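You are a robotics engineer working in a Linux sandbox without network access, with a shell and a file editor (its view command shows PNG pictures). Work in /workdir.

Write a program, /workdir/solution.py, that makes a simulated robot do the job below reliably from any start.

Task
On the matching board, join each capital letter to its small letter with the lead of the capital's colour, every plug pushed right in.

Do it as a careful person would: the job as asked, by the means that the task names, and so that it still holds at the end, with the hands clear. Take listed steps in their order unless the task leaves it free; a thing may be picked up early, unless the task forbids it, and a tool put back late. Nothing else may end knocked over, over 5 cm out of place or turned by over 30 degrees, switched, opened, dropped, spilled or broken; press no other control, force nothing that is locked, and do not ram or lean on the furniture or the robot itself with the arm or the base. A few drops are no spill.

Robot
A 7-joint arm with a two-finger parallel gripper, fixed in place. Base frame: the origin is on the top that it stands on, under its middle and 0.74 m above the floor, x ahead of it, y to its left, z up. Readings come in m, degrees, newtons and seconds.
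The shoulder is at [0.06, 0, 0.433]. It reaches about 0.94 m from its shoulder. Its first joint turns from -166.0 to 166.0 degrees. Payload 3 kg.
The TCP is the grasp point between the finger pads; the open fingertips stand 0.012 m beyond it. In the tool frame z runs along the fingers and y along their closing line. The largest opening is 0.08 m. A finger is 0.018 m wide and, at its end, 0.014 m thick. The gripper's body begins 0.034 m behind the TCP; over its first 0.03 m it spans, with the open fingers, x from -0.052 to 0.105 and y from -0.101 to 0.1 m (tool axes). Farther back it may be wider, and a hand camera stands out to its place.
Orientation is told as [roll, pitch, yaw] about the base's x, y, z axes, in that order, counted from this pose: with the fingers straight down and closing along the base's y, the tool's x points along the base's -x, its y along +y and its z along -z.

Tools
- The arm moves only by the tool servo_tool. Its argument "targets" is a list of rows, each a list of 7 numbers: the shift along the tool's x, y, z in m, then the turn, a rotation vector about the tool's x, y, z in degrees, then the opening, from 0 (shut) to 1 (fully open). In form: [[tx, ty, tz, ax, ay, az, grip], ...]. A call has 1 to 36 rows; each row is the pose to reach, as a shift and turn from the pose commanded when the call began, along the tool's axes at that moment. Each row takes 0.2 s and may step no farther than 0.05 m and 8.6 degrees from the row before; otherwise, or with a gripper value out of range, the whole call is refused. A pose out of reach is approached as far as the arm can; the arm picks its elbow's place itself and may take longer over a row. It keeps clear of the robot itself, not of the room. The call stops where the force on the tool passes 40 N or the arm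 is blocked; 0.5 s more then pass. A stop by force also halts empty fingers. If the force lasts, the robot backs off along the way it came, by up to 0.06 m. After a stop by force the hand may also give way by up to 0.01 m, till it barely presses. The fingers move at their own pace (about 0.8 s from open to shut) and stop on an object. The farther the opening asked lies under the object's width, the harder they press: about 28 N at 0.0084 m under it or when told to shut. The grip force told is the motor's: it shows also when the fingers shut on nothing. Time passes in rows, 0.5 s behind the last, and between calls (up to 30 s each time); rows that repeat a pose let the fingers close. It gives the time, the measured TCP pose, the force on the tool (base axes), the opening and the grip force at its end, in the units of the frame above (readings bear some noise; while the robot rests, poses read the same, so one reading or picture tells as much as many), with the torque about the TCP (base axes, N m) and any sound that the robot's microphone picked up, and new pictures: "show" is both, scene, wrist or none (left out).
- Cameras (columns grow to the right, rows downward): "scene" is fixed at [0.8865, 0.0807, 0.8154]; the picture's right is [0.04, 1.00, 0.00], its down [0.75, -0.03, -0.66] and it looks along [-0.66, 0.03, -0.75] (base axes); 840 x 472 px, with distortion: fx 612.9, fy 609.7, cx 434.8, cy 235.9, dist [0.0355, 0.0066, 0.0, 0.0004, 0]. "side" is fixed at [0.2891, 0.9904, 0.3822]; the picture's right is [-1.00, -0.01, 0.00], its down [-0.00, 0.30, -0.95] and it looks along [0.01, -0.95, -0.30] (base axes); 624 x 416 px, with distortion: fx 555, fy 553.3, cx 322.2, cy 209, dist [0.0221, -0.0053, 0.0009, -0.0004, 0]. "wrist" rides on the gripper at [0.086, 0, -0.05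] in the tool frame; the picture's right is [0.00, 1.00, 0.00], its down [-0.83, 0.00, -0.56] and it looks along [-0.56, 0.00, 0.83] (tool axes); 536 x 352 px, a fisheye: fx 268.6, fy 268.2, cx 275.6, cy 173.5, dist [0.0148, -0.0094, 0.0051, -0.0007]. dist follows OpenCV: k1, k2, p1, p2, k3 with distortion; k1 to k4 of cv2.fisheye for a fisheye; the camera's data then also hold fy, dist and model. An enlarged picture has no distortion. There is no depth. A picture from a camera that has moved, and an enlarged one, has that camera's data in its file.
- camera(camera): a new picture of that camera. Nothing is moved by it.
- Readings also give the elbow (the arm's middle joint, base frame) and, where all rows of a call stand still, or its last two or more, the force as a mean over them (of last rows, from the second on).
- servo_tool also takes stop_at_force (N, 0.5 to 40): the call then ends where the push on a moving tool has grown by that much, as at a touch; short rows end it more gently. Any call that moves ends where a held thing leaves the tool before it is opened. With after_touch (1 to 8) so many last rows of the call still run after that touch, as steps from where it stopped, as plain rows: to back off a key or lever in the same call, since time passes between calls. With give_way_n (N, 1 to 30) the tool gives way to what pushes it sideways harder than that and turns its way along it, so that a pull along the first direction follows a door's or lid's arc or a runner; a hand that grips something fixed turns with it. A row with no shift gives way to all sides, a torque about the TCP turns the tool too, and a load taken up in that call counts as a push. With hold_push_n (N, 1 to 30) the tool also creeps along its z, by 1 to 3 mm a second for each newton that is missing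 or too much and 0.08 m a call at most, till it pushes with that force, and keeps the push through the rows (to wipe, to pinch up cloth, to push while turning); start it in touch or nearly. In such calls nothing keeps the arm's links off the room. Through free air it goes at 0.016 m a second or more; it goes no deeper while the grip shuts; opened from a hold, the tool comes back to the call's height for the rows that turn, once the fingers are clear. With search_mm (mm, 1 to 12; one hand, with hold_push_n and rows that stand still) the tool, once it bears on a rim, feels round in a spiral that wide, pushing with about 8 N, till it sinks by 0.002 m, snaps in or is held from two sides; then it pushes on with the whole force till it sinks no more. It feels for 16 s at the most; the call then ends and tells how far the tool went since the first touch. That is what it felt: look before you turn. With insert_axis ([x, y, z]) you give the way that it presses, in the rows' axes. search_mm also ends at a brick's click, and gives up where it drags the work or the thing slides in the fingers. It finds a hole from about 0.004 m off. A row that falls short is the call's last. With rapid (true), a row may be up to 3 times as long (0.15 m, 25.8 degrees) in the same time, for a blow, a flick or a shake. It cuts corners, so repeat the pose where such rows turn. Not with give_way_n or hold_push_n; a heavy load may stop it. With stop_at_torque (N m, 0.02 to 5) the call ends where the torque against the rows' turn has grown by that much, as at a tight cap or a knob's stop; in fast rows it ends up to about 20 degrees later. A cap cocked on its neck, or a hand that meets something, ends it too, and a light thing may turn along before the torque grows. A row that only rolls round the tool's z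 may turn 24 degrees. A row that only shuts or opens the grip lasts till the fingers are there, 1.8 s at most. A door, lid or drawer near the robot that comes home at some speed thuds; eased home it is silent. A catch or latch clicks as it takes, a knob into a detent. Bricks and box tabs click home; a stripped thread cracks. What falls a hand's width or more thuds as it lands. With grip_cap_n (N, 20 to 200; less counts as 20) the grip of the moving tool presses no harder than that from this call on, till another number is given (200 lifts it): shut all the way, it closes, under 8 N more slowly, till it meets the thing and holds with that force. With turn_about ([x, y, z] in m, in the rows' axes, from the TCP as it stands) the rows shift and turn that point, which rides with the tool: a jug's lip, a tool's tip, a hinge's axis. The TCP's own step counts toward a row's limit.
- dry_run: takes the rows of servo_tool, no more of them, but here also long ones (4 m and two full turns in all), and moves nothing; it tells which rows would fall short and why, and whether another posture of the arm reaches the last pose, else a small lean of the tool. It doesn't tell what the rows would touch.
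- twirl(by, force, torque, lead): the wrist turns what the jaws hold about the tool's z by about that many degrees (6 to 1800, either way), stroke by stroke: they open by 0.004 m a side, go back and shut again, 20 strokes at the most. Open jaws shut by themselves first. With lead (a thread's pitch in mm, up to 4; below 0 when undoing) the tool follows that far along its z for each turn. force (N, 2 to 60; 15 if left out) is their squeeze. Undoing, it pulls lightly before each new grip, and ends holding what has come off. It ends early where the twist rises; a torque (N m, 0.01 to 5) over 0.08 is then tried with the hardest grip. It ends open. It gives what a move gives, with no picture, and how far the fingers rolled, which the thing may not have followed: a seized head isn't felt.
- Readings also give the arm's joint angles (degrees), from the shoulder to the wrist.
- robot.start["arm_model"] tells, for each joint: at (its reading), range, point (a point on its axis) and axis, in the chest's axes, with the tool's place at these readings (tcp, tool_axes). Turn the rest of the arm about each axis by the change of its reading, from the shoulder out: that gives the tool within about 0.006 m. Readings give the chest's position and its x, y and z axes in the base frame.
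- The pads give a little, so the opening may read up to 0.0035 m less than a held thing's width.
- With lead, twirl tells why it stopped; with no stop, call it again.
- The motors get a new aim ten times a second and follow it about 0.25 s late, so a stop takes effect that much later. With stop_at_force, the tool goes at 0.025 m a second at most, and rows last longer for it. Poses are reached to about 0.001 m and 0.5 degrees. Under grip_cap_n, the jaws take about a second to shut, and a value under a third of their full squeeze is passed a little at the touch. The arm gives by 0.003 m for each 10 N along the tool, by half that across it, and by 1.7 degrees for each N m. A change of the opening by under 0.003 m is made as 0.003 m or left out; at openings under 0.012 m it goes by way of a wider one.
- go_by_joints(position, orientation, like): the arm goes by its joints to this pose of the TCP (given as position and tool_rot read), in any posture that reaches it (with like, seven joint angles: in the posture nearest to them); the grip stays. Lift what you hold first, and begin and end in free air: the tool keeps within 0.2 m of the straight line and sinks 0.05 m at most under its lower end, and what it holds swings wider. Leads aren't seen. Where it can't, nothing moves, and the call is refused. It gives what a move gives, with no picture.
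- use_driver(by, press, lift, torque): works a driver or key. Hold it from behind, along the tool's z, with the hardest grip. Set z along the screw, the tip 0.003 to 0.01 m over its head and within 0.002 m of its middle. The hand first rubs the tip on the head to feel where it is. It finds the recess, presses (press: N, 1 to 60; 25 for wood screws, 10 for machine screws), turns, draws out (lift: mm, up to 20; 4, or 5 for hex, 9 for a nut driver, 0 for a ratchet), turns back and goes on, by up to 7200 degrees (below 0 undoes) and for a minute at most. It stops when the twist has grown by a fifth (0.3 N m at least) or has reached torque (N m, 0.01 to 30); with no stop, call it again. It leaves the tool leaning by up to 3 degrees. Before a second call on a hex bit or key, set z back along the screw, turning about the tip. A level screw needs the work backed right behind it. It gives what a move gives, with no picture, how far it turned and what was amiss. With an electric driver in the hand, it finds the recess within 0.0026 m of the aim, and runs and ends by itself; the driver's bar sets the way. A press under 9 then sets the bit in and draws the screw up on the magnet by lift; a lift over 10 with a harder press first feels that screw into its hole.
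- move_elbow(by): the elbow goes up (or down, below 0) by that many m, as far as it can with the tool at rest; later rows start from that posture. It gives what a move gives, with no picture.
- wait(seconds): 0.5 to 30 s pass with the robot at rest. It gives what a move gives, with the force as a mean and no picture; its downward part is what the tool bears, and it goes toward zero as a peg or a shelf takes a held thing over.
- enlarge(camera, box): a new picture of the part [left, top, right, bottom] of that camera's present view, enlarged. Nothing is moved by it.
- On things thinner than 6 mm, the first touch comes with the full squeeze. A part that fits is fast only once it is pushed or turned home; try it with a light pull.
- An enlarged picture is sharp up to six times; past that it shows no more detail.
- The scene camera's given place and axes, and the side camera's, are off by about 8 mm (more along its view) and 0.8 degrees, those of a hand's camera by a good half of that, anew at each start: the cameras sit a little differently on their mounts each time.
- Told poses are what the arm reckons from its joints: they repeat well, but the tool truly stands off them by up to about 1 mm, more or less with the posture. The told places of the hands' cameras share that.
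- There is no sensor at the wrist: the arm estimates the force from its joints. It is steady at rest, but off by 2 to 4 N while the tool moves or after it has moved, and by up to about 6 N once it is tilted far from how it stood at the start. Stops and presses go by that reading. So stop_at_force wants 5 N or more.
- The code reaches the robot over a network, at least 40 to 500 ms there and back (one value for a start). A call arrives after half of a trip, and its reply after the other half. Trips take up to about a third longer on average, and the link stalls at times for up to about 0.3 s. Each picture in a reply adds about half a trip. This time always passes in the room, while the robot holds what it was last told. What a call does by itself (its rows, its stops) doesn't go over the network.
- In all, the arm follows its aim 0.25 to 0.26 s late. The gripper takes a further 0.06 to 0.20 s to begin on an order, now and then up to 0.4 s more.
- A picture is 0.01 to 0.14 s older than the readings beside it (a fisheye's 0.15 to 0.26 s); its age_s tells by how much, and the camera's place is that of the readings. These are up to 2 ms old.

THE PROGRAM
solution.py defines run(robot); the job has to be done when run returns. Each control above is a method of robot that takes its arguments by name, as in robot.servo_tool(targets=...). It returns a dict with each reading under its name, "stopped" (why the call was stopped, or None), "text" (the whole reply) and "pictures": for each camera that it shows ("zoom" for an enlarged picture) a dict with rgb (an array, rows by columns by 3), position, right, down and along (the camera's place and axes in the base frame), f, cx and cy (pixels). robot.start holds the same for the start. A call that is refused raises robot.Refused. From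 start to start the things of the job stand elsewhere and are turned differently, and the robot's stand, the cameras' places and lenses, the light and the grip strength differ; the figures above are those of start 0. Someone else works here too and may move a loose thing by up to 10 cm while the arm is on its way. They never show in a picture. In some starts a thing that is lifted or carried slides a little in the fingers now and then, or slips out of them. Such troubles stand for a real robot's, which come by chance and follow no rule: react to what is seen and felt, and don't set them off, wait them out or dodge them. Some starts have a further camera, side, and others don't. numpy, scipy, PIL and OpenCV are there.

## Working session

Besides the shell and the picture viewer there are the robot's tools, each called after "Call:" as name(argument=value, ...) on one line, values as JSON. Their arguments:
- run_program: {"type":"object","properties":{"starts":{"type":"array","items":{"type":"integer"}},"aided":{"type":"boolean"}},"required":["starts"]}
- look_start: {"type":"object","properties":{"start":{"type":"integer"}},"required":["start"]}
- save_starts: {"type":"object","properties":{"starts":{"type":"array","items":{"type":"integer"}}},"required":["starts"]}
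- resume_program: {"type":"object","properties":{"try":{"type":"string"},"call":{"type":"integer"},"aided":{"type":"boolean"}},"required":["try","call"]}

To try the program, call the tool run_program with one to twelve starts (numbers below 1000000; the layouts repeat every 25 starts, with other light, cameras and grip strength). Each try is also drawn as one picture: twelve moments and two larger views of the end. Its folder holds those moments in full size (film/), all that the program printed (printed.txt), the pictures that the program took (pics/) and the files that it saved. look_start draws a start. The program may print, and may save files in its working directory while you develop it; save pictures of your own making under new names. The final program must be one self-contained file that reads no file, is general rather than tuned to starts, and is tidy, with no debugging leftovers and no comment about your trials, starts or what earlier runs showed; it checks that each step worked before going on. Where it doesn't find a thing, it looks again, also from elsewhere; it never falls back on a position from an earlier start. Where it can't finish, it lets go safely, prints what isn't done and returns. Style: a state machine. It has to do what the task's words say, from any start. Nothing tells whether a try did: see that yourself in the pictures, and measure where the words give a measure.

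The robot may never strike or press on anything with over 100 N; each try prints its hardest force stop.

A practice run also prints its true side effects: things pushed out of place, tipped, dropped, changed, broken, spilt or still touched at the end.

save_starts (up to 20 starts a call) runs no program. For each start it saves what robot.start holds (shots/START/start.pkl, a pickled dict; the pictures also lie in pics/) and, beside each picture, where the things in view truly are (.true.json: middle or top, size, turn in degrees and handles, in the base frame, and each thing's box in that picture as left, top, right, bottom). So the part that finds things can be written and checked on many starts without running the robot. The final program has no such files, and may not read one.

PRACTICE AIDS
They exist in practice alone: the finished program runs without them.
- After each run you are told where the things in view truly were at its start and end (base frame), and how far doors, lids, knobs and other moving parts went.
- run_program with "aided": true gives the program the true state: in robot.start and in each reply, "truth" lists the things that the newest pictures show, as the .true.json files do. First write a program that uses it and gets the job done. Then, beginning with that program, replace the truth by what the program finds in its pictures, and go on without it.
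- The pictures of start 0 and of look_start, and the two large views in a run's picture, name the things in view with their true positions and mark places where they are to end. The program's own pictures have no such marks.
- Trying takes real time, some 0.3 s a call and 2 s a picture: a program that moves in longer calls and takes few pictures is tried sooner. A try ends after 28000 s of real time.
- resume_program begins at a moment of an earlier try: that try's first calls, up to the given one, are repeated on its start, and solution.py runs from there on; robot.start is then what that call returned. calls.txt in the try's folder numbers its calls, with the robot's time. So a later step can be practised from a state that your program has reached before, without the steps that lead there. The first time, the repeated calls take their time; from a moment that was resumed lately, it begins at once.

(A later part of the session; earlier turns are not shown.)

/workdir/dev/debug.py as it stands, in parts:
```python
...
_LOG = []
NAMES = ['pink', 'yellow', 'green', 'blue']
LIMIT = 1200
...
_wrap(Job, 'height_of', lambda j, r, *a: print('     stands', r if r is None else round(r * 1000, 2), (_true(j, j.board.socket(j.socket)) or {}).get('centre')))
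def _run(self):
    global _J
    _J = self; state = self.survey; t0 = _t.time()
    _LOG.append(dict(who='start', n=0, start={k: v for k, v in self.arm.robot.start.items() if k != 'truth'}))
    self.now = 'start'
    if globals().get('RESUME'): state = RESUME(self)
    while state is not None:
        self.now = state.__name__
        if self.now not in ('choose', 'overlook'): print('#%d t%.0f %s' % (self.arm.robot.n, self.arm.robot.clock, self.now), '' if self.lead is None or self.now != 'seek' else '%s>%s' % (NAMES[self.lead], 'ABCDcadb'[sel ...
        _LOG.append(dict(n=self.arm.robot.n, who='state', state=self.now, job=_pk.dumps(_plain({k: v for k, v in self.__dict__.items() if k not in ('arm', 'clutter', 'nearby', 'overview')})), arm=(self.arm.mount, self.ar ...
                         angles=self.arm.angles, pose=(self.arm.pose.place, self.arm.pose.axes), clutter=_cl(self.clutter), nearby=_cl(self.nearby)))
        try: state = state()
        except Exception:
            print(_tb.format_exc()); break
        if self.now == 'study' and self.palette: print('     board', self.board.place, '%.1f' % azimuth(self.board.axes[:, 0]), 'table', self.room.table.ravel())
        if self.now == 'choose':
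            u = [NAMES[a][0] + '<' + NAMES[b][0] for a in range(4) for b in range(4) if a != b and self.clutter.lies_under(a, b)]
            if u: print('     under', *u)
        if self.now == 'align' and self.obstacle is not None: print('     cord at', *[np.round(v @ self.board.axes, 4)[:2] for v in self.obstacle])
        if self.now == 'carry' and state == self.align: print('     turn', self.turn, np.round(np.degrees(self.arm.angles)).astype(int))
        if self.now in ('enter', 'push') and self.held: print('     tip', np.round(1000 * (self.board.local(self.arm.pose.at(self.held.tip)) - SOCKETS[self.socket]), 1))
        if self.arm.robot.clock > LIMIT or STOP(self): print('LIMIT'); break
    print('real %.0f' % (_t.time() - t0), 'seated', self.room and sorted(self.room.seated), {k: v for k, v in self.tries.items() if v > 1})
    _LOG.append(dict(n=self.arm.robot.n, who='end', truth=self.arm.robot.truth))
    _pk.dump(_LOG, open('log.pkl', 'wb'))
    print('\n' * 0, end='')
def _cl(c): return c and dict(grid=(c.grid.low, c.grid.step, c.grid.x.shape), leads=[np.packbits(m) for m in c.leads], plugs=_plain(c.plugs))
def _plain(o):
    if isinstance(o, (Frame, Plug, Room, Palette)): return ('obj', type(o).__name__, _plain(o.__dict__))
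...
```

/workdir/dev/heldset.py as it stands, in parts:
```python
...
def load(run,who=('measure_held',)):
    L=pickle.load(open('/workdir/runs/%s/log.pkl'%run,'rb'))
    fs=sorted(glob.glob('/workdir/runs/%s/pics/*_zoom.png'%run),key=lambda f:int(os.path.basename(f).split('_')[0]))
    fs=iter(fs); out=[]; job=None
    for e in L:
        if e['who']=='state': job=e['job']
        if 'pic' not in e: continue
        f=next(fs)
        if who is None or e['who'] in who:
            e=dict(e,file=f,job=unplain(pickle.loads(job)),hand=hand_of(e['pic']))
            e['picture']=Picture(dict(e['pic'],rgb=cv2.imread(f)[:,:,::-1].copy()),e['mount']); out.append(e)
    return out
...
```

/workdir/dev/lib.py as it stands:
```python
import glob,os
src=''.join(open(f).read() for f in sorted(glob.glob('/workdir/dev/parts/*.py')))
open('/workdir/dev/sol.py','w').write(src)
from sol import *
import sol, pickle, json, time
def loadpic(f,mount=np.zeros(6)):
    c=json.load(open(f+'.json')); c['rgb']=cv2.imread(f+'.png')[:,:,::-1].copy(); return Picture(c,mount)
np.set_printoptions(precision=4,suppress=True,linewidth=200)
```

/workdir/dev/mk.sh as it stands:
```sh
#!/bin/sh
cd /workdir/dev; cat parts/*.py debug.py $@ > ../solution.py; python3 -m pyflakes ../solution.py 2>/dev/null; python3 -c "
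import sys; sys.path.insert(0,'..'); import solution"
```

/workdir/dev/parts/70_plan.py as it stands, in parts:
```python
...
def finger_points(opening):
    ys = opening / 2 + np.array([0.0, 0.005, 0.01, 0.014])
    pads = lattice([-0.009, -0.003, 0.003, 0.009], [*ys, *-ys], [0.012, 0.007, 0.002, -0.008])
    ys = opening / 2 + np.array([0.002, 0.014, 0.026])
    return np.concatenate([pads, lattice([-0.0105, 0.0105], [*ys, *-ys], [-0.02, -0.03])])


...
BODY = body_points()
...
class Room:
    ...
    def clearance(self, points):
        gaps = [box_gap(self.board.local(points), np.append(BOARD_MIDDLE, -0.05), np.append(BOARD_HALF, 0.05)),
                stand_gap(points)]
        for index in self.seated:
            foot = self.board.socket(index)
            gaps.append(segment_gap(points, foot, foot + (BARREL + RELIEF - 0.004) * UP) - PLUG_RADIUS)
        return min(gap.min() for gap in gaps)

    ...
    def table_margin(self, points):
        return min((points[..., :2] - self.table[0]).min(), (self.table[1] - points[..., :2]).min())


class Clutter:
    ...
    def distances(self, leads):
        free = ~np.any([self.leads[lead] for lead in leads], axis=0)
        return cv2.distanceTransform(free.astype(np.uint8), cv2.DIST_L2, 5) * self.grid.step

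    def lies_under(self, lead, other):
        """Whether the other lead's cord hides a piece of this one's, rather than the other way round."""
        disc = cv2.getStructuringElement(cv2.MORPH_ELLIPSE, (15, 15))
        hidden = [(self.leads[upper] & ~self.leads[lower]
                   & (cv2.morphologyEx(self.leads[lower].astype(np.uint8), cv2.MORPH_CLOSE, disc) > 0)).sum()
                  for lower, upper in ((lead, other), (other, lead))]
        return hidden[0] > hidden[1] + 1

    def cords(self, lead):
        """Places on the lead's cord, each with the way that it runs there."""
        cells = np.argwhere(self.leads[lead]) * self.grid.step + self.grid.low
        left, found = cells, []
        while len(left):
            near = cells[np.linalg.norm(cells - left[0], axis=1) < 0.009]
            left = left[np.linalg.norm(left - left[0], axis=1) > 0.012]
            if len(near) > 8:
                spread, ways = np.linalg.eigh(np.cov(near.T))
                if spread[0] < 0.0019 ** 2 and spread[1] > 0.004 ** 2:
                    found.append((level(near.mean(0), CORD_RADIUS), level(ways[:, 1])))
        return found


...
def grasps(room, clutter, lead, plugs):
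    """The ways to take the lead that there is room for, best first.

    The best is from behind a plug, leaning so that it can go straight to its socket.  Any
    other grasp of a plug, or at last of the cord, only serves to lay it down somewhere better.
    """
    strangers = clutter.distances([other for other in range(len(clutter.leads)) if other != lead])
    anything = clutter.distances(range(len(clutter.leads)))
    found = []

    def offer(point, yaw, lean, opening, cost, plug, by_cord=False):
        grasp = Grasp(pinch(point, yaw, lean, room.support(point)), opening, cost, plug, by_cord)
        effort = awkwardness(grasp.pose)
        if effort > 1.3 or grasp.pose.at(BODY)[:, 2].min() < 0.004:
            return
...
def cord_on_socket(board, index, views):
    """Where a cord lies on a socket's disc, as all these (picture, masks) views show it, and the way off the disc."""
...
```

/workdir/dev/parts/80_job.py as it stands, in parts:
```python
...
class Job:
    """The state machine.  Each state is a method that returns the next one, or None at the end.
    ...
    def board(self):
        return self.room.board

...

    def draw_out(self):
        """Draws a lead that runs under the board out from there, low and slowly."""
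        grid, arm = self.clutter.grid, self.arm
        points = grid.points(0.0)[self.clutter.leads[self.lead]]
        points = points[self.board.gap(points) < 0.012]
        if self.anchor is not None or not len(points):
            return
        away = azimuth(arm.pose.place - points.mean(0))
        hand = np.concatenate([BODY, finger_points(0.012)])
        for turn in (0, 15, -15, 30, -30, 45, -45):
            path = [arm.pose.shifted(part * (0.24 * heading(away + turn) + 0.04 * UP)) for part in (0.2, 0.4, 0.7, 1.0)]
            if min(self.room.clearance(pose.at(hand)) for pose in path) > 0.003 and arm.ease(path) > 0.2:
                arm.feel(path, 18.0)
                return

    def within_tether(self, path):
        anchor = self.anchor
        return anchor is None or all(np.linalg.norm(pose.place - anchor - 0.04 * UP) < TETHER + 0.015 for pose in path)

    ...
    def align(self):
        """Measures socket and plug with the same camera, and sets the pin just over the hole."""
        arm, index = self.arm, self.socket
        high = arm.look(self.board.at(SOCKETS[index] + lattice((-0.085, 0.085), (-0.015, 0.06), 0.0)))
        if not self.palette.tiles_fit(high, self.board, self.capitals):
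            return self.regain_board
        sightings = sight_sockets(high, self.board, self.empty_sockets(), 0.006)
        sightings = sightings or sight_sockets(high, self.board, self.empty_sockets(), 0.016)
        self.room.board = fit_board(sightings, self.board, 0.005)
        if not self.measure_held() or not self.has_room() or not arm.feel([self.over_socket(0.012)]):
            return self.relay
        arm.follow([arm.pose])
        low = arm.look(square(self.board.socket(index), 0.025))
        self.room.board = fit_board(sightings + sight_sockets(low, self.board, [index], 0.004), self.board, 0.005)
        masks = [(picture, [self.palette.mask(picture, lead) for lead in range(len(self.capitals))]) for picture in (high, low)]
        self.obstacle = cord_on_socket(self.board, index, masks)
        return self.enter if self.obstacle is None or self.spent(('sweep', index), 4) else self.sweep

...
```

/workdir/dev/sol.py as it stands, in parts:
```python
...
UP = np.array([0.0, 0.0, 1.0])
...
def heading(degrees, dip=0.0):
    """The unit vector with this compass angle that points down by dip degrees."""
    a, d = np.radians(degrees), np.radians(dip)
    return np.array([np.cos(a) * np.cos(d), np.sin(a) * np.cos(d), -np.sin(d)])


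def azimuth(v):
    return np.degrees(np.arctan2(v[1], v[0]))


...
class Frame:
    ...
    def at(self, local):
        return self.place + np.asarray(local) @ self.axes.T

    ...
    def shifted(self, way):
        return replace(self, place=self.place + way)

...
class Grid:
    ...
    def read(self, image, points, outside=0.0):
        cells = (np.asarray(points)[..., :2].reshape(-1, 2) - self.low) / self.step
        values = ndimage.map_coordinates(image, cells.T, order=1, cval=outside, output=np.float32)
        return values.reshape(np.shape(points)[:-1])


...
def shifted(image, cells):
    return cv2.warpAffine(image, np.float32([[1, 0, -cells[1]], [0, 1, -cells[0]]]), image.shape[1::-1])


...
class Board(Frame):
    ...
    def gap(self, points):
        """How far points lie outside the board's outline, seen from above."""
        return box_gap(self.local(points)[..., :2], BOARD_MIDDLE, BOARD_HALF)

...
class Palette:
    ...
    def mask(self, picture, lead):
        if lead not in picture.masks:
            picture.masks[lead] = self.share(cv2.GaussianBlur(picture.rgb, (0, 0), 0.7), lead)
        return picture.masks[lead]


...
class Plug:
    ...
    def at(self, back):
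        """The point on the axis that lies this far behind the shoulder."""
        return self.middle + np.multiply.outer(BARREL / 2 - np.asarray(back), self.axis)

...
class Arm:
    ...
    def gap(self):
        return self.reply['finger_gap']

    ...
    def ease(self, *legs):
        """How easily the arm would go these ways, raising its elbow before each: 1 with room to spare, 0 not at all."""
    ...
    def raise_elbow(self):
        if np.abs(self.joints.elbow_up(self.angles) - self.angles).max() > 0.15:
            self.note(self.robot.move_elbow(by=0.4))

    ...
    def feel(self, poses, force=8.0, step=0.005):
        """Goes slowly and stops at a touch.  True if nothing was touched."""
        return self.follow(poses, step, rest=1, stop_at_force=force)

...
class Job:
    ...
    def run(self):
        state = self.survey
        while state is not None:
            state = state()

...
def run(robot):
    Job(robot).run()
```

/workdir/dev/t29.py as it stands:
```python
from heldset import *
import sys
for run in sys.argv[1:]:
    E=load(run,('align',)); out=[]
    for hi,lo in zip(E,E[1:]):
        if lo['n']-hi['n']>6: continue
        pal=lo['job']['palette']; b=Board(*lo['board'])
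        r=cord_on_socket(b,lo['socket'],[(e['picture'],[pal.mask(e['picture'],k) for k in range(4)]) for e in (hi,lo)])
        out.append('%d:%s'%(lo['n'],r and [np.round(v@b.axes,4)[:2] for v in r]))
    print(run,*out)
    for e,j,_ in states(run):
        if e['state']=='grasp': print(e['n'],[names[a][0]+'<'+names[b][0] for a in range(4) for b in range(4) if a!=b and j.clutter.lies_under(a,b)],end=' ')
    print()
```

View /workdir/v/a.jpg

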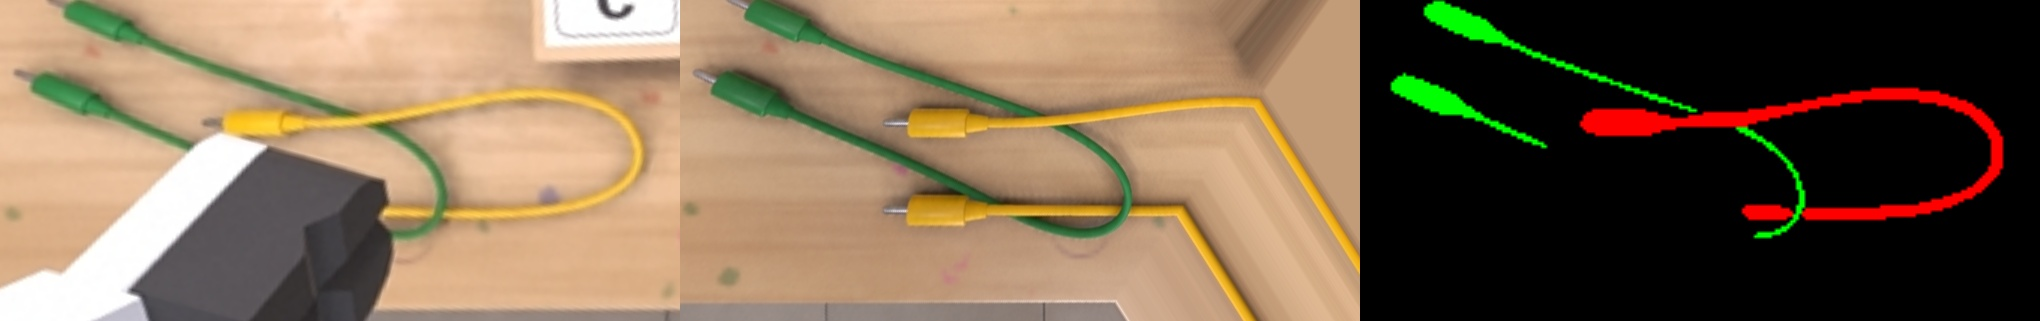

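```bash
cd /workdir; ls runs/021_start6/film; sed -n '/green>C/,/pink>A/p' runs/021_start6/printed.txt | cut -c1-160; cd dev; python3 - <<'EOF'
from heldset import *
L=pickle.load(open('/workdir/runs/021_start6/log.pkl','rb'))
for e in L:
    if 80<=e['n']<=106 and e.get('truth'): print(e['n'],[(t['name'],t['centre']) for t in e['truth'] if 'yellow' in t['name']])
EOF
```

```text
00_0s.png
01_29s.png
02_60s.png
03_85s.png
04_113s.png
05_142s.png
06_187s.png
07_234s.png
08_297s.png
09_370s.png
10_487s.png
11_602s.png
#59 t103 seek green>C
     near (g [ 0.406 -0.586  0.005] az-113 dip1) (g [ 0.369 -0.57   0.005] az-114 dip-0) +2
#69 t120 grasp 
     grasp cost 0.6 yaw 55 lean 50 open 0.027 -> (g [ 0.405 -0.586  0.007] az-114 dip1) [-37  58 -16  93 -64  40 -46]
     held True a50.2 grip[-7.  -0.1  6.2] tilt 89.8 true 90 gap 0.0109
#83 t145 carry 
     turn 0 [ -24   15   -4  153  -23   51 -190]
#89 t165 align 
     held True a50.2 grip[-7.1 -0.2  6.4] tilt 0.4 true 1 gap 0.0109
#94 t170 enter 
     held True a50.2 grip[-7.1 -0.2  6.3] tilt 0.1 true 1 gap 0.0109
     #99 STOP 8: dF as much as was aske [0.2819, -0.1707, 0.0765] F [-0.6, -0.6, 3.2]
     tip [-0.7  0.1 -4.3]
#100 t178 push 
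     #101 STOP 10: dF as much as was ask heard snap [0.2822, -0.1717, 0.0633] F [0.2, 0.9, 3.8]
     tip [ -0.6   0.  -14.1]
#101 t181 release 
     stands -0.51 [0.273, -0.172, 0.052]
#104 t185 leave 
#106 t189 seek pink>A
83 [('yellow lead', [0.435, -0.38, 0.006]), ('yellow plug', [0.465, -0.496, 0.006]), ('yellow plug', [0.418, -0.492, 0.006])]
90 [('yellow lead', [0.337, 0.029, 0.013]), ('yellow plug', [0.247, 0.076, 0.009]), ('yellow plug', [0.467, -0.045, 0.006])]
91 [('yellow lead', [0.337, 0.029, 0.013]), ('yellow plug', [0.247, 0.076, 0.009]), ('yellow plug', [0.467, -0.045, 0.006])]
94 [('yellow lead', [0.337, 0.028, 0.012]), ('yellow plug', [0.247, 0.076, 0.009]), ('yellow plug', [0.468, -0.047, 0.006])]
95 [('yellow lead', [0.337, 0.028, 0.012]), ('yellow plug', [0.247, 0.076, 0.009]), ('yellow plug', [0.468, -0.047, 0.006])]
104 [('yellow lead', [0.337, 0.028, 0.012]), ('yellow plug', [0.247, 0.076, 0.009]), ('yellow plug', [0.468, -0.047, 0.006])]
```

```bash
cd /workdir && python3 - <<'EOF'
p='dev/parts/70_plan.py'; s=open(p).read()
a=s.index("    def lies_under("); b=s.index("    def cords(")
s=s[:a]+'''    def lies_under(self, lead, other):
        """Whether the other lead's cord hides more pieces of this one's than the other way round."""
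        disc = cv2.getStructuringElement(cv2.MORPH_ELLIPSE, (21, 21))
        hidden = []
        for lower, upper in ((lead, other), (other, lead)):
            wide = cv2.dilate(self.leads[lower].astype(np.uint8), np.ones((3, 3), np.uint8))
            hidden.append(ndimage.label(self.leads[upper] & (cv2.morphologyEx(wide, cv2.MORPH_CLOSE, disc) > wide))[1])
        return hidden[0] > hidden[1]

'''+s[b:]
open(p,'w').write(s)
p='dev/parts/80_job.py'; s=open(p).read()
s=s.replace("""        masks = [(picture, [self.palette.mask(picture, lead) for lead in range(len(self.capitals))]) for picture in (high, low)]
        self.obstacle = cord_on_socket(self.board, index, masks)
""","""        leads = [lead for lead, capital in enumerate(self.capitals) if capital != index]
        self.obstacle = cord_on_socket(self.board, index, [(picture, [self.palette.mask(picture, lead) for lead in leads])
                                                           for picture in (high, low)])
""")
a=s.index("    def draw_out("); b=s.index("    def within_tether(")
s=s[:a]+'''    def draw_out(self):
        """Draws a loose lead that runs under the board or across another lead out from there, low and slowly."""
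        arm, own = self.arm, self.clutter.leads[self.lead]
        points = self.clutter.grid.points(0.0)[own]
        points = points[(self.board.gap(points) < 0.012) | (self.clutter.strangers(self.lead)[own] < 0.006)]
        if self.anchor is not None or not len(points) or arm.pose.place[2] > 0.06:
            return
        away = azimuth(arm.pose.place - points.mean(0))
        hand = np.concatenate([BODY, finger_points(0.012)])
        for turn, length in product((0, 20, -20, 40, -40, 60, -60, 80, -80), (0.3, 0.24)):
            path = [arm.pose.shifted(part * (length * heading(away + turn) + 0.04 * UP)) for part in (0.2, 0.4, 0.7, 1.0)]
            clear = min(self.room.clearance(pose.at(hand)) for pose in path)
            if clear > 0.003 and self.room.table_margin(path[-1].place) > -0.03 and arm.ease(path) > 0.3:
                arm.raise_elbow()
                arm.feel(path, 18.0)
                return

'''+s[b:]
open(p,'w').write(s)
p='dev/parts/70_plan.py'; s=open(p).read()
s=s.replace('''    def lies_under(''','''    def strangers(self, lead):
        """How far it is from each cell to any of the other leads."""
        return self.distances([other for other in range(len(self.leads)) if other != lead])

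    def lies_under(''')
s=s.replace("strangers = clutter.distances([other for other in range(len(clutter.leads)) if other != lead])","strangers = clutter.strangers(lead)")
open(p,'w').write(s)
p='dev/debug.py'; s=open(p).read()
s=s.replace("def _run(self):","""_do = Job.draw_out
def _draw(j):
    p = j.arm.pose.place; _do(j)
    if np.linalg.norm(p - j.arm.pose.place) > 0.001: print('     drawn', np.round(j.arm.pose.place - p, 2))
Job.draw_out = _draw
def _run(self):""")
# keep the tool's reply short: the details go to a file
s=s.replace("NAMES = [","""import builtins as _b
_OUT = []
def print(*a, **k):
    line = ' '.join(map(str, a)); _OUT.append(line)
    if line.startswith(('Not done', 'real', 'Traceback', 'LIMIT')): _b.print(line)
NAMES = [""")
s=s.replace("    print('\\n' * 0, end='')\n","    open('trace.txt', 'w').write('\\n'.join(_OUT) + '\\n')\n")
open(p,'w').write(s)
EOF
sed -i "s#printed.txt#trace.txt#" dev/brief.sh
cd dev; cat > lim.py <<'EOF'
LIMIT = 1500
STOP = lambda j: j.tries['seek', j.socket] > 3 or j.tries['regain', j.socket] > 1
EOF
./mk.sh lim.py; sed -i 's/for k in range(4)\]) for e in/for k in range(4) if lo["job"]["capitals"][k]!=lo["socket"]]) for e in/' t29.py; python3 t29.py 021_start1 021_start6
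```

```text
021_start1 50:None 94:None 141:None 186:None 229:None 276:None 321:None 367:[array([ 0.0025, -0.0017]), array([ 0.8325, -0.554 ])]
23 [] 70 [] 116 [] 163 [] 205 [] 249 [] 295 [] 342 [] 
021_start6 48:None 94:None 143:None 193:None 239:None
22 ['g<y'] 69 ['g<y'] 115 ['g<y'] 164 ['y<g'] 215 ['p<y'] 260 [] 297 ['b<g'] 
```

Call:
run_program(starts=[27,28,29,35,25,31], aided=true)

```text
start 27: the program ran to its end; ended at 438 s after 246 calls; force stops 0; side effects: none; picture: runs/022_start27/film.png
truly, at the start (base frame, m): pink lead middle [0.297, 0.024, 0.004]; pink plug middle [0.273, -0.09, 0.01], turned -44.0 degrees; pink plug middle [0.258, -0.081, 0.006], turned 8.0 degrees; yellow lead middle [0.263, -0.136, 0.003]; yellow plug middle [0.31, -0.243, 0.006], turned 8.0 degrees; yellow plug middle [0.27, -0.251, 0.006], turned 12.0 degrees; green lead middle [0.443, -0.108, 0.004]; green plug middle [0.445, -0.224, 0.006], turned -10.0 degrees; green plug middle [0.405, -0.217, 0.007], turned -13.0 degrees; blue lead middle [0.482, 0.413, 0.004]; blue plug middle [0.382, 0.355, 0.006], turned -72.0 degrees; blue plug middle [0.369, 0.394, 0.007], turned -74.0 degrees; matching board middle [0.295, 0.149, 0.021], turned 85.0 degrees
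truly, at the end (base frame, m): pink lead middle [0.305, 0.023, 0.003]; pink plug middle [0.307, -0.098, 0.006], turned -4.0 degrees; pink plug middle [0.286, -0.084, 0.006], turned 4.0 degrees; yellow lead middle [0.263, 0.029, 0.06]; yellow plug middle [0.271, 0.118, 0.054], turned 179.0 degrees; yellow plug middle [0.365, -0.111, 0.008], turned 32.0 degrees; green lead middle [0.312, 0.1, 0.053]; green plug middle [0.276, 0.184, 0.053], turned 133.0 degrees; green plug middle [0.468, 0.028, 0.008], turned 63.0 degrees; blue lead middle [0.178, 0.298, 0.046]; blue plug middle [0.281, 0.249, 0.053], turned 132.0 degrees; blue plug middle [0.122, 0.436, 0.006], turned -160.0 degrees; matching board middle [0.295, 0.149, 0.021], turned 85.0 degrees
LIMIT
real 726 seated [1, 2, 3] {('seek', 0): 4}

start 28: the program ran to its end; ended at 1190 s after 629 calls; force stops 1, the hardest at 40 N; side effects: lead blue is still touched; picture: runs/022_start28/film.png
truly, at the start (base frame, m): pink lead middle [0.172, 0.017, 0.003]; pink plug middle [0.219, -0.088, 0.006], turned 14.0 degrees; pink plug middle [0.181, -0.101, 0.006], turned 14.0 degrees; yellow lead middle [0.253, -0.098, 0.007]; yellow plug middle [0.317, -0.194, 0.006], turned 23.0 degrees; yellow plug middle [0.28, -0.21, 0.006], turned 23.0 degrees; green lead middle [0.348, -0.088, 0.004]; green plug middle [0.428, -0.172, 0.006], turned 32.0 degrees; green plug middle [0.393, -0.194, 0.007], turned 30.0 degrees; blue lead middle [0.347, 0.44, 0.004]; blue plug middle [0.235, 0.473, 0.006], turned -118.0 degrees; blue plug middle [0.255, 0.509, 0.007], turned -120.0 degrees; matching board middle [0.247, 0.219, 0.021], turned 78.0 degrees
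truly, at the end (base frame, m): pink lead middle [0.249, 0.134, 0.086]; pink plug middle [0.294, 0.157, 0.056], turned -129.0 degrees; pink plug middle [0.247, 0.091, 0.052], turned 165.0 degrees; yellow lead middle [0.277, 0.201, 0.078]; yellow plug middle [0.296, 0.289, 0.052], turned 40.0 degrees; yellow plug middle [0.247, 0.157, 0.052], turned -141.0 degrees; green lead middle [0.184, 0.269, 0.057]; green plug middle [0.247, 0.223, 0.052], turned 144.0 degrees; green plug middle [0.142, 0.308, 0.015], turned 107.0 degrees; blue lead middle [0.206, 0.237, 0.097]; blue plug middle [0.295, 0.223, 0.052], turned -109.0 degrees; blue plug middle [0.248, 0.289, 0.052], turned 129.0 degrees; matching board middle [0.269, 0.19, 0.02], turned 90.0 degrees
LIMIT
real 2246 seated [0, 1, 2, 3, 5, 6, 7] {('seek', 0): 2, ('seek', 1): 2, ('seek', 5): 2, ('seek', 4): 4, ('press', 6): 2}

start 29: the program ran to its end; ended at 1186 s after 640 calls; force stops 0; side effects: none; picture: runs/022_start29/film.png
truly, at the start (base frame, m): pink lead middle [0.184, 0.002, 0.004]; pink plug middle [0.258, -0.097, 0.006], turned 30.0 degrees; pink plug middle [0.198, -0.11, 0.007], turned 16.0 degrees; yellow lead middle [0.255, -0.066, 0.004]; yellow plug middle [0.269, -0.182, 0.006], turned -2.0 degrees; yellow plug middle [0.229, -0.18, 0.006], turned 1.0 degrees; green lead middle [0.437, -0.057, 0.004]; green plug middle [0.431, -0.174, 0.006], turned -14.0 degrees; green plug middle [0.391, -0.163, 0.007], turned -17.0 degrees; blue lead middle [0.452, 0.412, 0.004]; blue plug middle [0.336, 0.407, 0.006], turned -98.0 degrees; blue plug middle [0.342, 0.448, 0.007], turned -102.0 degrees
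truly, at the end (base frame, m): pink lead middle [0.324, 0.12, 0.067]; pink plug middle [0.32, 0.191, 0.052], turned -63.0 degrees; pink plug middle [0.272, 0.125, 0.052], turned 146.0 degrees; yellow lead middle [0.305, 0.208, 0.074]; yellow plug middle [0.272, 0.19, 0.052], turned -22.0 degrees; yellow plug middle [0.319, 0.322, 0.052], turned 159.0 degrees; green lead middle [0.24, 0.164, 0.074]; green plug middle [0.272, 0.256, 0.052], turned 130.0 degrees; green plug middle [0.32, 0.125, 0.052], turned 161.0 degrees; blue lead middle [0.235, 0.261, 0.085]; blue plug middle [0.32, 0.257, 0.058], turned -109.0 degrees; blue plug middle [0.271, 0.322, 0.052], turned 137.0 degrees; matching board middle [0.294, 0.223, 0.02], turned 90.0 degrees
real 2251 seated [0, 1, 2, 3, 4, 5, 6, 7] {('seek', 0): 2, ('seek', 1): 3, ('seek', 7): 2, ('seek', 4): 2, ('press', 6): 2}

start 35: the program ran to its end; ended at 1027 s after 566 calls; force stops 1, the hardest at 43 N; side effects: none; picture: runs/022_start35/film.png
truly, at the start (base frame, m): pink lead middle [0.219, -0.341, 0.003]; pink plug middle [0.211, -0.457, 0.006], turned -15.0 degrees; pink plug middle [0.172, -0.448, 0.006], turned -15.0 degrees; yellow lead middle [0.321, -0.509, 0.004]; yellow plug middle [0.275, -0.615, 0.006], turned -38.0 degrees; yellow plug middle [0.241, -0.592, 0.006], turned -35.0 degrees; green lead middle [0.38, -0.433, 0.004]; green plug middle [0.445, -0.53, 0.006], turned 22.0 degrees; green plug middle [0.408, -0.546, 0.006], turned 23.0 degrees; blue lead middle [0.387, -0.027, 0.004]; blue plug middle [0.276, 0.01, 0.006], turned -120.0 degrees; blue plug middle [0.297, 0.046, 0.007], turned -123.0 degrees
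truly, at the end (base frame, m): pink lead middle [0.277, -0.331, 0.063]; pink plug middle [0.272, -0.313, 0.052], turned -175.0 degrees; pink plug middle [0.323, -0.249, 0.052], turned 158.0 degrees; yellow lead middle [0.251, -0.161, 0.087]; yellow plug middle [0.328, -0.117, 0.052], turned -59.0 degrees; yellow plug middle [0.275, -0.247, 0.052], turned 169.0 degrees; green lead middle [0.235, -0.258, 0.075]; green plug middle [0.277, -0.181, 0.052], turned 174.0 degrees; green plug middle [0.32, -0.315, 0.052], turned 127.0 degrees; blue lead middle [0.31, -0.092, 0.09]; blue plug middle [0.326, -0.183, 0.052], turned -156.0 degrees; blue plug middle [0.28, -0.115, 0.052], turned 121.0 degrees; matching board middle [0.298, -0.215, 0.02], turned 88.0 degrees
real 1761 seated [0, 1, 2, 3, 4, 5, 6, 7] {('seek', 0): 2, ('seek', 6): 3}

start 25: the program ran to its end; ended at 947 s after 511 calls; force stops 0; side effects: none; picture: runs/022_start25/film.png
truly, at the start (base frame, m): pink lead middle [0.193, -0.039, 0.004]; pink plug middle [0.275, -0.122, 0.006], turned 33.0 degrees; pink plug middle [0.24, -0.144, 0.007], turned 30.0 degrees; yellow lead middle [0.33, -0.099, 0.004]; yellow plug middle [0.372, -0.208, 0.006], turned 9.0 degrees; yellow plug middle [0.331, -0.214, 0.007], turned 7.0 degrees; green lead middle [0.514, -0.084, 0.004]; green plug middle [0.496, -0.199, 0.006], turned -21.0 degrees; green plug middle [0.457, -0.184, 0.007], turned -23.0 degrees; blue lead middle [0.51, 0.348, 0.004]; blue plug middle [0.404, 0.396, 0.006], turned -126.0 degrees; blue plug middle [0.428, 0.429, 0.007], turned -128.0 degrees; matching board middle [0.332, 0.162, 0.02], turned 98.0 degrees
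truly, at the end (base frame, m): pink lead middle [0.31, 0.052, 0.068]; pink plug middle [0.324, 0.061, 0.059], turned 158.0 degrees; pink plug middle [0.362, 0.133, 0.052], turned 115.0 degrees; yellow lead middle [0.29, 0.044, 0.043]; yellow plug middle [0.315, 0.126, 0.052], turned 148.0 degrees; yellow plug middle [0.409, -0.049, 0.006], turned 34.0 degrees; green lead middle [0.336, 0.158, 0.115]; green plug middle [0.305, 0.191, 0.052], turned 142.0 degrees; green plug middle [0.372, 0.068, 0.052], turned 38.0 degrees; blue lead middle [0.263, 0.201, 0.085]; blue plug middle [0.353, 0.198, 0.052], turned -96.0 degrees; blue plug middle [0.296, 0.256, 0.052], turned 137.0 degrees; matching board middle [0.332, 0.162, 0.02], turned 99.0 degrees
LIMIT
real 1612 seated [0, 1, 2, 3, 4, 5, 6] {('press', 0): 5, ('seek', 7): 4}

start 31: the program ran to its end; ended at 524 s after 250 calls; force stops 0; side effects: none; picture: runs/022_start31/film.png
truly, at the start (base frame, m): pink lead middle [0.126, -0.359, 0.004]; pink plug middle [0.213, -0.436, 0.006], turned 37.0 degrees; pink plug middle [0.18, -0.461, 0.007], turned 34.0 degrees; yellow lead middle [0.435, -0.378, 0.008]; yellow plug middle [0.462, -0.492, 0.006], turned 5.0 degrees; yellow plug middle [0.419, -0.492, 0.006], turned -1.0 degrees; green lead middle [0.431, -0.474, 0.004]; green plug middle [0.403, -0.588, 0.006], turned -24.0 degrees; green plug middle [0.367, -0.571, 0.006], turned -24.0 degrees; blue lead middle [0.326, 0.011, 0.004]; blue plug middle [0.21, 0.001, 0.006], turned -97.0 degrees; blue plug middle [0.215, 0.042, 0.007], turned -99.0 degrees; matching board middle [0.296, -0.204, 0.02], turned 92.0 degrees
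truly, at the end (base frame, m): pink lead middle [0.196, -0.246, 0.049]; pink plug middle [0.063, -0.256, 0.006], turned 90.0 degrees; pink plug middle [0.277, -0.304, 0.052], turned 133.0 degrees; yellow lead middle [0.251, -0.466, 0.003]; yellow plug middle [0.14, -0.517, 0.006], turned -60.0 degrees; yellow plug middle [0.224, -0.539, 0.006], turned -10.0 degrees; green lead middle [0.246, -0.087, 0.032]; green plug middle [0.374, 0.011, 0.006], turned -62.0 degrees; green plug middle [0.273, -0.172, 0.052], turned 173.0 degrees; blue lead middle [0.247, -0.037, 0.034]; blue plug middle [0.34, 0.11, 0.006], turned -37.0 degrees; blue plug middle [0.272, -0.106, 0.052], turned 131.0 degrees; matching board middle [0.296, -0.204, 0.02], turned 92.0 degrees; bead tray middle [0.13, -0.5, -0.207], turned 90.0 degrees
LIMIT
real 871 seated [0, 2, 3] {('seek', 1): 4}
```

```bash
cd /workdir; dev/brief.sh $(ls runs | grep ^022)
```

```text
== 022_start25
{board [0.335  0.1623 0.0397] 98.3 table [-0.2    -0.455   0.5625  0.645 ]} 
#17 t31 blue>D: n2 g0.2/l50 a46.2 T0 a41.0 a41.0 [#51 WITHDRAW] a41.0 [#55 WITHDRAW] a39.9 <snap> st0.0 
#74 t135 green>C: n2 g0.1/l50 a49.0 T0 a43.3 a40.4 <snap> st-0.25 
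#121 t224 pink>A: n2 g2.8/l50 a49.3 T0 a49.9 a48.7 [#157 WITHDRAW] a48.2 [#163 WITHDRAW] a48.2 st11.0 [#173 PRESS] st13.25 [#181 PRESS] st12.25 [#189 PRESS] st6.75 [#197 PRESS] st6.75 {under y<p} 
#212 t372 yellow>B: n2 g0.0/l50 a48.4 {drawn [ 0.09 -0.28  0.04]} T0 a47.3 a45.5 <snap> st-0.5 {under p<y g<b} 
#262 t476 yellow>b: n1 g4.4/l-15 a-2.6 [#283 RELAY] [#289 LET_GO] [#290 BACK_OFF] {under g<b} 
#295 t539 yellow>b: n1 g4.4/l-15 a11.7 [#316 RELAY] [#322 LET_GO] [#323 BACK_OFF] {under b<g} 
#328 t604 pink>a: n1 g1.0/l50 a49.6 T0 a49.6 a48.5 <snap> st-0.25 {under p<y b<g} 
#372 t683 green>c: n0 n1 g1.9/l50 a48.8 T0 a49.9 a48.8 <snap> st-0.5 {under p<y} 
#423 t778 blue>d: n0 n1 g0.7/l50 a49.1 T0 a47.4 a48.5 <snap> st-0.25 {under p<y} 
#473 t870 yellow>b: n1 g4.4/l-15 a-3.0 [#493 RELAY] [#500 LET_GO] [#501 BACK_OFF] 
#506 t938 yellow>b: n1 {LIMIT} {real 1612 seated [0, 1, 2, 3, 4, 5, 6] {('press', 0): 5, ('seek', 7): 4}}
== 022_start27
{board [0.2968 0.1491 0.041 ] 85.1 table [-0.2   -0.46   0.565  0.655]} {under p<y} 
#18 t31 blue>D: n2 g0.0/l50 a47.5 T0 a45.8 a46.4 [#53 WITHDRAW] a45.2 <snap> st0.0 {under p<y} 
#71 t120 green>C: n2 g0.0/l50 a49.0 T0 a48.4 a48.4 <snap> st-0.75 {under p<y} 
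#118 t204 yellow>B: n2 g0.6/l50 a48.7 {drawn [ 0.06 -0.23  0.04]} T0 a45.2 {cord at [-0.0031  0.0011] [-0.9428  0.3334]} [#150 SWEEP] a50.4 a48.7 <snap> st0.0 
#176 t314 pink>A: n2 g7.7/l35 {descend False dz 0.0042} [#192 BACK_OFF] {under y<p} 
#196 t346 pink>A: n2 g7.4/l-30 {descend False dz 0.0037} [#213 BACK_OFF] {under y<p} 
#218 t388 pink>A: n2 g7.5/l0 {descend False dz 0.0044} [#236 BACK_OFF] {under y<p} 
#241 t431 pink>A: n2 {LIMIT} {real 726 seated [1, 2, 3] {('seek', 0): 4}}
== 022_start28
{board [0.2487 0.2198 0.0406] 78.1 table [-0.2   -0.41   0.515  0.65 ]} {under p<y} 
#17 t34 blue>D: n2 g0.0/l50 a45.0 T0 a43.9 a43.9 <snap> st-0.25 {under p<y} 
#61 t118 green>C: n2 g0.6/l50 a49.2 T0 a49.8 a49.2 <snap> st-0.25 {under y<p} 
#109 t205 pink>A: n2 g7.3/l35 [#128 RELAY] {drawn [ 0.1  -0.28  0.04]} [#138 LET_GO] [#139 BACK_OFF] {under p<y} 
#145 t284 yellow>B: n2 g5.2/l35 a38.5 [#165 RELAY] {drawn [0.3  0.05 0.04]} [#169 LET_GO] [#170 BACK_OFF] {under y<p} 
#175 t353 pink>A: n2 g1.0/l50 {descend True dz 0.0026} a49.4 {drawn [ 0.28 -0.11  0.04]} T0 a49.9 a48.8 <snap> st-0.25 
#229 t463 yellow>B: n1 g0.0/l50 a47.3 T0 a47.3 {cord at [-0.0053  0.0028] [-0.8849  0.4658]} [#258 SWEEP] a47.3 a45.5 [#275 WITHDRAW] a43.8 [#281 WITHDRAW] a43.8 st5.25 [#292 PRESS] <snap> st0.0 
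#304 t590 yellow>b: n1 g4.2/l20 a21.9 T0 a29.4 a28.8 [#337 WITHDRAW] a27.7 [#342 WITHDRAW] a19.6 st8.5 [#354 PRESS] <snap> !!#357 STOP 13: the force on the tool passed its limit at 40 N (the hear st1.0 
#367 t695 pink>a: n1 g1.2/l50 a49.9 [#387 RELAY] [#387 LET_GO] [#388 BACK_OFF] 
#393 t742 pink>a: n1 g1.3/l50 a49.5 T0 a46.7 a46.1 st4.0 [#433 PRESS] <snap> st3.5 
#445 t830 green>c: n1 g4.7/l-30 a-10.9 [#466 RELAY] [#473 LET_GO] [#474 BACK_OFF] 
#480 t908 green>c: n1 g4.2/l0 a16.6 T0 a14.4 [#508 RELAY] [#514 LET_GO] [#515 BACK_OFF] 
#520 t995 blue>d: n0 n1 g0.3/l50 a49.6 T0 a49.6 a49.6 [#560 WITHDRAW] a50.2 st3.25 [#569 PRESS] st5.0 [#575 PRESS] <snap> st-0.5 
#589 t1112 green>c: n1 g4.5/l-15 a-12.6 [#612 RELAY] !!#617 STOP 7: the arm was blocked (arm near the robot's body); the [0.0 [#617 LET_GO] [#618 BACK_OFF] SHORT#619 SHORT#620 JUMP 
#624 t1183 green>c: n1 {LIMIT} {real 2246 seated [0, 1, 2, 3, 5, 6, 7] {('seek', 0): 2, ('seek', 1): 2, ('seek', 5): 2, ('seek', 4): 4, ('pres}
== 022_start29
{board [0.2961 0.2227 0.04  ] 90.0 table [-0.2   -0.41   0.515  0.65 ]} 
#19 t32 blue>D: n2 g1.3/l50 a45.4 T0 a45.4 a43.6 <snap> st-0.25 {under y<p} 
#66 t116 green>C: n2 g0.0/l50 a48.6 T0 a45.1 a46.3 <snap> st-0.25 {under y<p} 
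#110 t199 pink>A: n2 g6.1/l35 [#129 RELAY] {drawn [-0.16 -0.25  0.04]} [#138 LET_GO] [#139 BACK_OFF] {under y<p} 
#143 t274 pink>A: n2 g2.4/l50 a52.9 {drawn [ 0.2  -0.13  0.04]} T0 a48.9 a48.3 <snap> st0.0 
#189 t368 yellow>B: n2 g7.3/l0/CORD [#208 RELAY] [#214 LET_GO] [#215 BACK_OFF] 
#220 t432 yellow>B: n2 g0.0/l50 a48.7 T0 a39.5 a36.1 [#255 WITHDRAW] a37.2 [#261 WITHDRAW] a43.0 [#268 WITHDRAW] a44.1 [#275 WITHDRAW] a44.1 [#282 WITHDRAW] a44.1 [#284 RELAY] [#290 LET_GO] [#291 BACK_OFF] {under y<p} 
#295 t565 yellow>B: n1 g0.1/l50 a54.8 {drawn [0.17 0.17 0.04]} T0 a47.9 a47.9 <snap> st-0.5 
#346 t671 yellow>b: n1 g4.7/l20 [#365 RELAY] [#370 LET_GO] [#371 BACK_OFF] {under y<p} 
#375 t725 pink>a: n1 g0.8/l50 a48.0 T0 a48.5 a46.2 <snap> st0.0 {under y<p} 
#423 t804 yellow>b: n1 g2.2/l50 a46.3 T0 a45.7 a46.3 <snap> st-0.25 
#461 t874 green>c: n1 g0.0/l50 a49.6 T0 a46.7 a47.3 [#497 WITHDRAW] a46.7 [#503 WITHDRAW] a45.6 [#509 WITHDRAW] a45.0 [#515 WITHDRAW] a45.0 [#521 WITHDRAW] a50.7 [#523 RELAY] [#530 LET_GO] [#531 BACK_OFF] {under b<g} 
#536 t1004 green>c: n1 g1.2/l50 a49.4 T10 a43.7 a43.1 <snap> st0.0 
#582 t1088 blue>d: n1 g0.6/l50 a51.1 T0 a49.3 a49.3 st3.0 [#620 PRESS] st5.5 [#626 PRESS] <snap> st5.25 [#639 INSPECT] [#639 FINISH] {real 2251 seated [0, 1, 2, 3, 4, 5, 6, 7] {('seek', 0): 2, ('seek', 1): 3, ('seek', 7): 2, ('seek', 4): 2, ('p}
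== 022_start31
{board [ 0.2989 -0.2042  0.0394] 91.2 table [-0.2   -0.655  0.515  0.445]} {under g<y} 
#19 t34 blue>D: n2 g1.1/l50 a46.6 T0 a46.0 a45.4 <snap> st6.75 {under g<y} 
#68 t127 pink>A: n2 g1.4/l50 a49.5 T0 a50.7 a50.1 <snap> st-0.25 {under g<y} 
#116 t226 yellow>B: n2 g7.8/l0/CORD [#132 RELAY] {drawn [-0.23  0.08  0.04]} [#143 LET_GO] [#144 BACK_OFF] 
#149 t310 yellow>B: n1 g7.1/l0/CORD [#164 RELAY] {drawn [-0.13 -0.2   0.04]} [#174 LET_GO] [#175 BACK_OFF] 
#180 t385 yellow>B: n0 n2 g0.0/l20/NONE [#195 BACK_OFF] 
#200 t422 green>C: n2 g1.2/l50 a50.3 T0 a49.1 a49.7 <snap> st-0.5 {under g<b} 
#245 t514 yellow>B: n2 {LIMIT} {real 871 seated [0, 2, 3] {('seek', 1): 4}}
== 022_start35
{board [ 0.2946 -0.2113  0.0412] 85.8 table [-0.2   -0.66   0.515  0.445]} {under y<g} 
#18 t33 blue>D: n2 g1.9/l50 a49.2 T0 a49.8 a48.6 <snap> st-0.25 {under y<g} 
#67 t118 green>C: n2 g1.9/l50 a49.0 T0 a49.0 a49.0 <snap> st-0.5 
#112 t204 pink>A: n2 g2.1/l50 a49.5 T0 [#140 REGAIN_BOARD] T0 a23.2 [#149 RELAY] [#156 LET_GO] [#157 BACK_OFF] 
#162 t317 pink>A: n2 g0.0/l50 a67.0 T0 a61.8 a61.8 <snap> st0.0 
#206 t400 yellow>B: n2 g0.1/l50 a48.7 T0 a47.6 a47.6 [#240 WITHDRAW] a48.7 <snap> st0.0 
#258 t493 yellow>b: n1 g1.3/l50 a49.6 T-5 a50.2 a47.9 [#293 WITHDRAW] a47.9 [#298 WITHDRAW] a47.9 st4.5 [#308 PRESS] <snap> !!#311 STOP 10: the force on the tool passed its limit at 43 N (the hear st-0.25 
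#321 t596 pink>a: n1 g0.0/l50 a49.8 T-5 a49.2 a49.2 <snap> st-0.5 
#368 t678 green>c: n1 g0.4/l50 a49.5 T-5 a46.1 a46.1 <snap> st-0.5 
#417 t761 blue>d: n1 g0.5/l50 a48.5 [#437 RELAY] [#437 LET_GO] [#438 BACK_OFF] 
#443 t807 blue>d: n1 g1.2/l50 a50.4 T0 a51.6 a51.6 [#479 WITHDRAW] a51.6 [#485 WITHDRAW] a51.0 [#491 WITHDRAW] a51.0 [#497 WITHDRAW] a51.0 [#504 WITHDRAW] a51.0 [#506 RELAY] [#514 LET_GO] [#515 BACK_OFF] 
#520 t943 blue>d: n1 g0.0/l50 a49.1 T0 a48.5 a48.5 <snap> st-0.75 [#565 INSPECT] [#565 FINISH] {real 1761 seated [0, 1, 2, 3, 4, 5, 6, 7] {('seek', 0): 2, ('seek', 6): 3}}
```

```bash
cd /workdir/dev; cat > pics.py <<'EOF'
# pics.py cols height run:from-to[:who,who] ...
from heldset import *
import sys
cols,h=int(sys.argv[1]),int(sys.argv[2]); ims=[]; cache={}
for a in sys.argv[3:]:
    run,rng,*who=a.split(':'); lo,hi=map(int,(rng.split('-')*2)[:2])
    L=cache.get(run) or cache.setdefault(run,pickle.load(open('/workdir/runs/%s/log.pkl'%run,'rb')))
    fs=sorted(glob.glob('/workdir/runs/%s/pics/*_zoom.png'%run),key=lambda f:int(os.path.basename(f).split('_')[0]))
    P=[e for e in L if 'pic' in e]
    for e,f in zip(P,fs[-len(P):]):
        if lo<=e['n']<=hi and (not who or e['who'] in who[0].split(',')):
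            im=cv2.imread(f); im=cv2.resize(im,(h,h),interpolation=cv2.INTER_AREA)
            cv2.putText(im,'%s #%d %s'%(run.split('start')[1],e['n'],e['who']),(3,13),0,0.45,(0,0,255),1); ims.append(im)
while len(ims)%cols: ims.append(ims[0]*0)
cv2.imwrite('/workdir/v/a.jpg',np.vstack([np.hstack(ims[k:k+cols]) for k in range(0,len(ims),cols)]),[1,88])
EOF
python3 pics.py 5 360 022_start25:148-175:align,height_of 022_start25:195-206:height_of 022_start28:416-442:align,height_of 022_start29:604-636:align,height_of; sed -n '/^#1[45]. .*align/,/^#18. /p' ../runs/022_start25/trace.txt | cut -c1-140
```

```text
#147 t282 align 
     held True a49.9 grip[-5.3  0.5  8.8] tilt 0.8 true 0 gap 0.011
#152 t287 enter 
     held True a48.7 grip[-5.3  0.5  8.9] tilt 1.3 true 1 gap 0.011
     tip [ 0.1 -0.1 -2.5]
#157 t294 withdraw 
#158 t295 enter 
     held True a48.2 grip[-5.3  0.5  8.9] tilt 0.9 true 0 gap 0.011
     #163 STOP 8: dF as much as was aske [0.3316, 0.0612, 0.0803] F [-0.7, 0.1, 2.6]
     tip [-0.   2.6 -0.2]
#163 t301 withdraw 
#164 t303 enter 
     held True a48.2 grip[-5.3  0.5  8.8] tilt 0.1 true 1 gap 0.011
     tip [ 0.6 -1.8 -2.8]
#169 t310 push 
     #170 STOP 8: dF as much as was aske [0.3366, 0.0626, 0.0724] F [-0.5, -1.9, 2.6]
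     tip [ 0.8 -2.6 -7.8]
#170 t312 release 
     stands 11.0 [0.326, 0.061, 0.059]
#173 t316 press 
     #178 STOP 7: dF as much as was aske [0.3265, 0.0606, 0.0956] F [-0.6, -1.5, 5.4]
#178 t323 release 
     stands 13.25 [0.326, 0.061, 0.059]
#181 t326 press 
```

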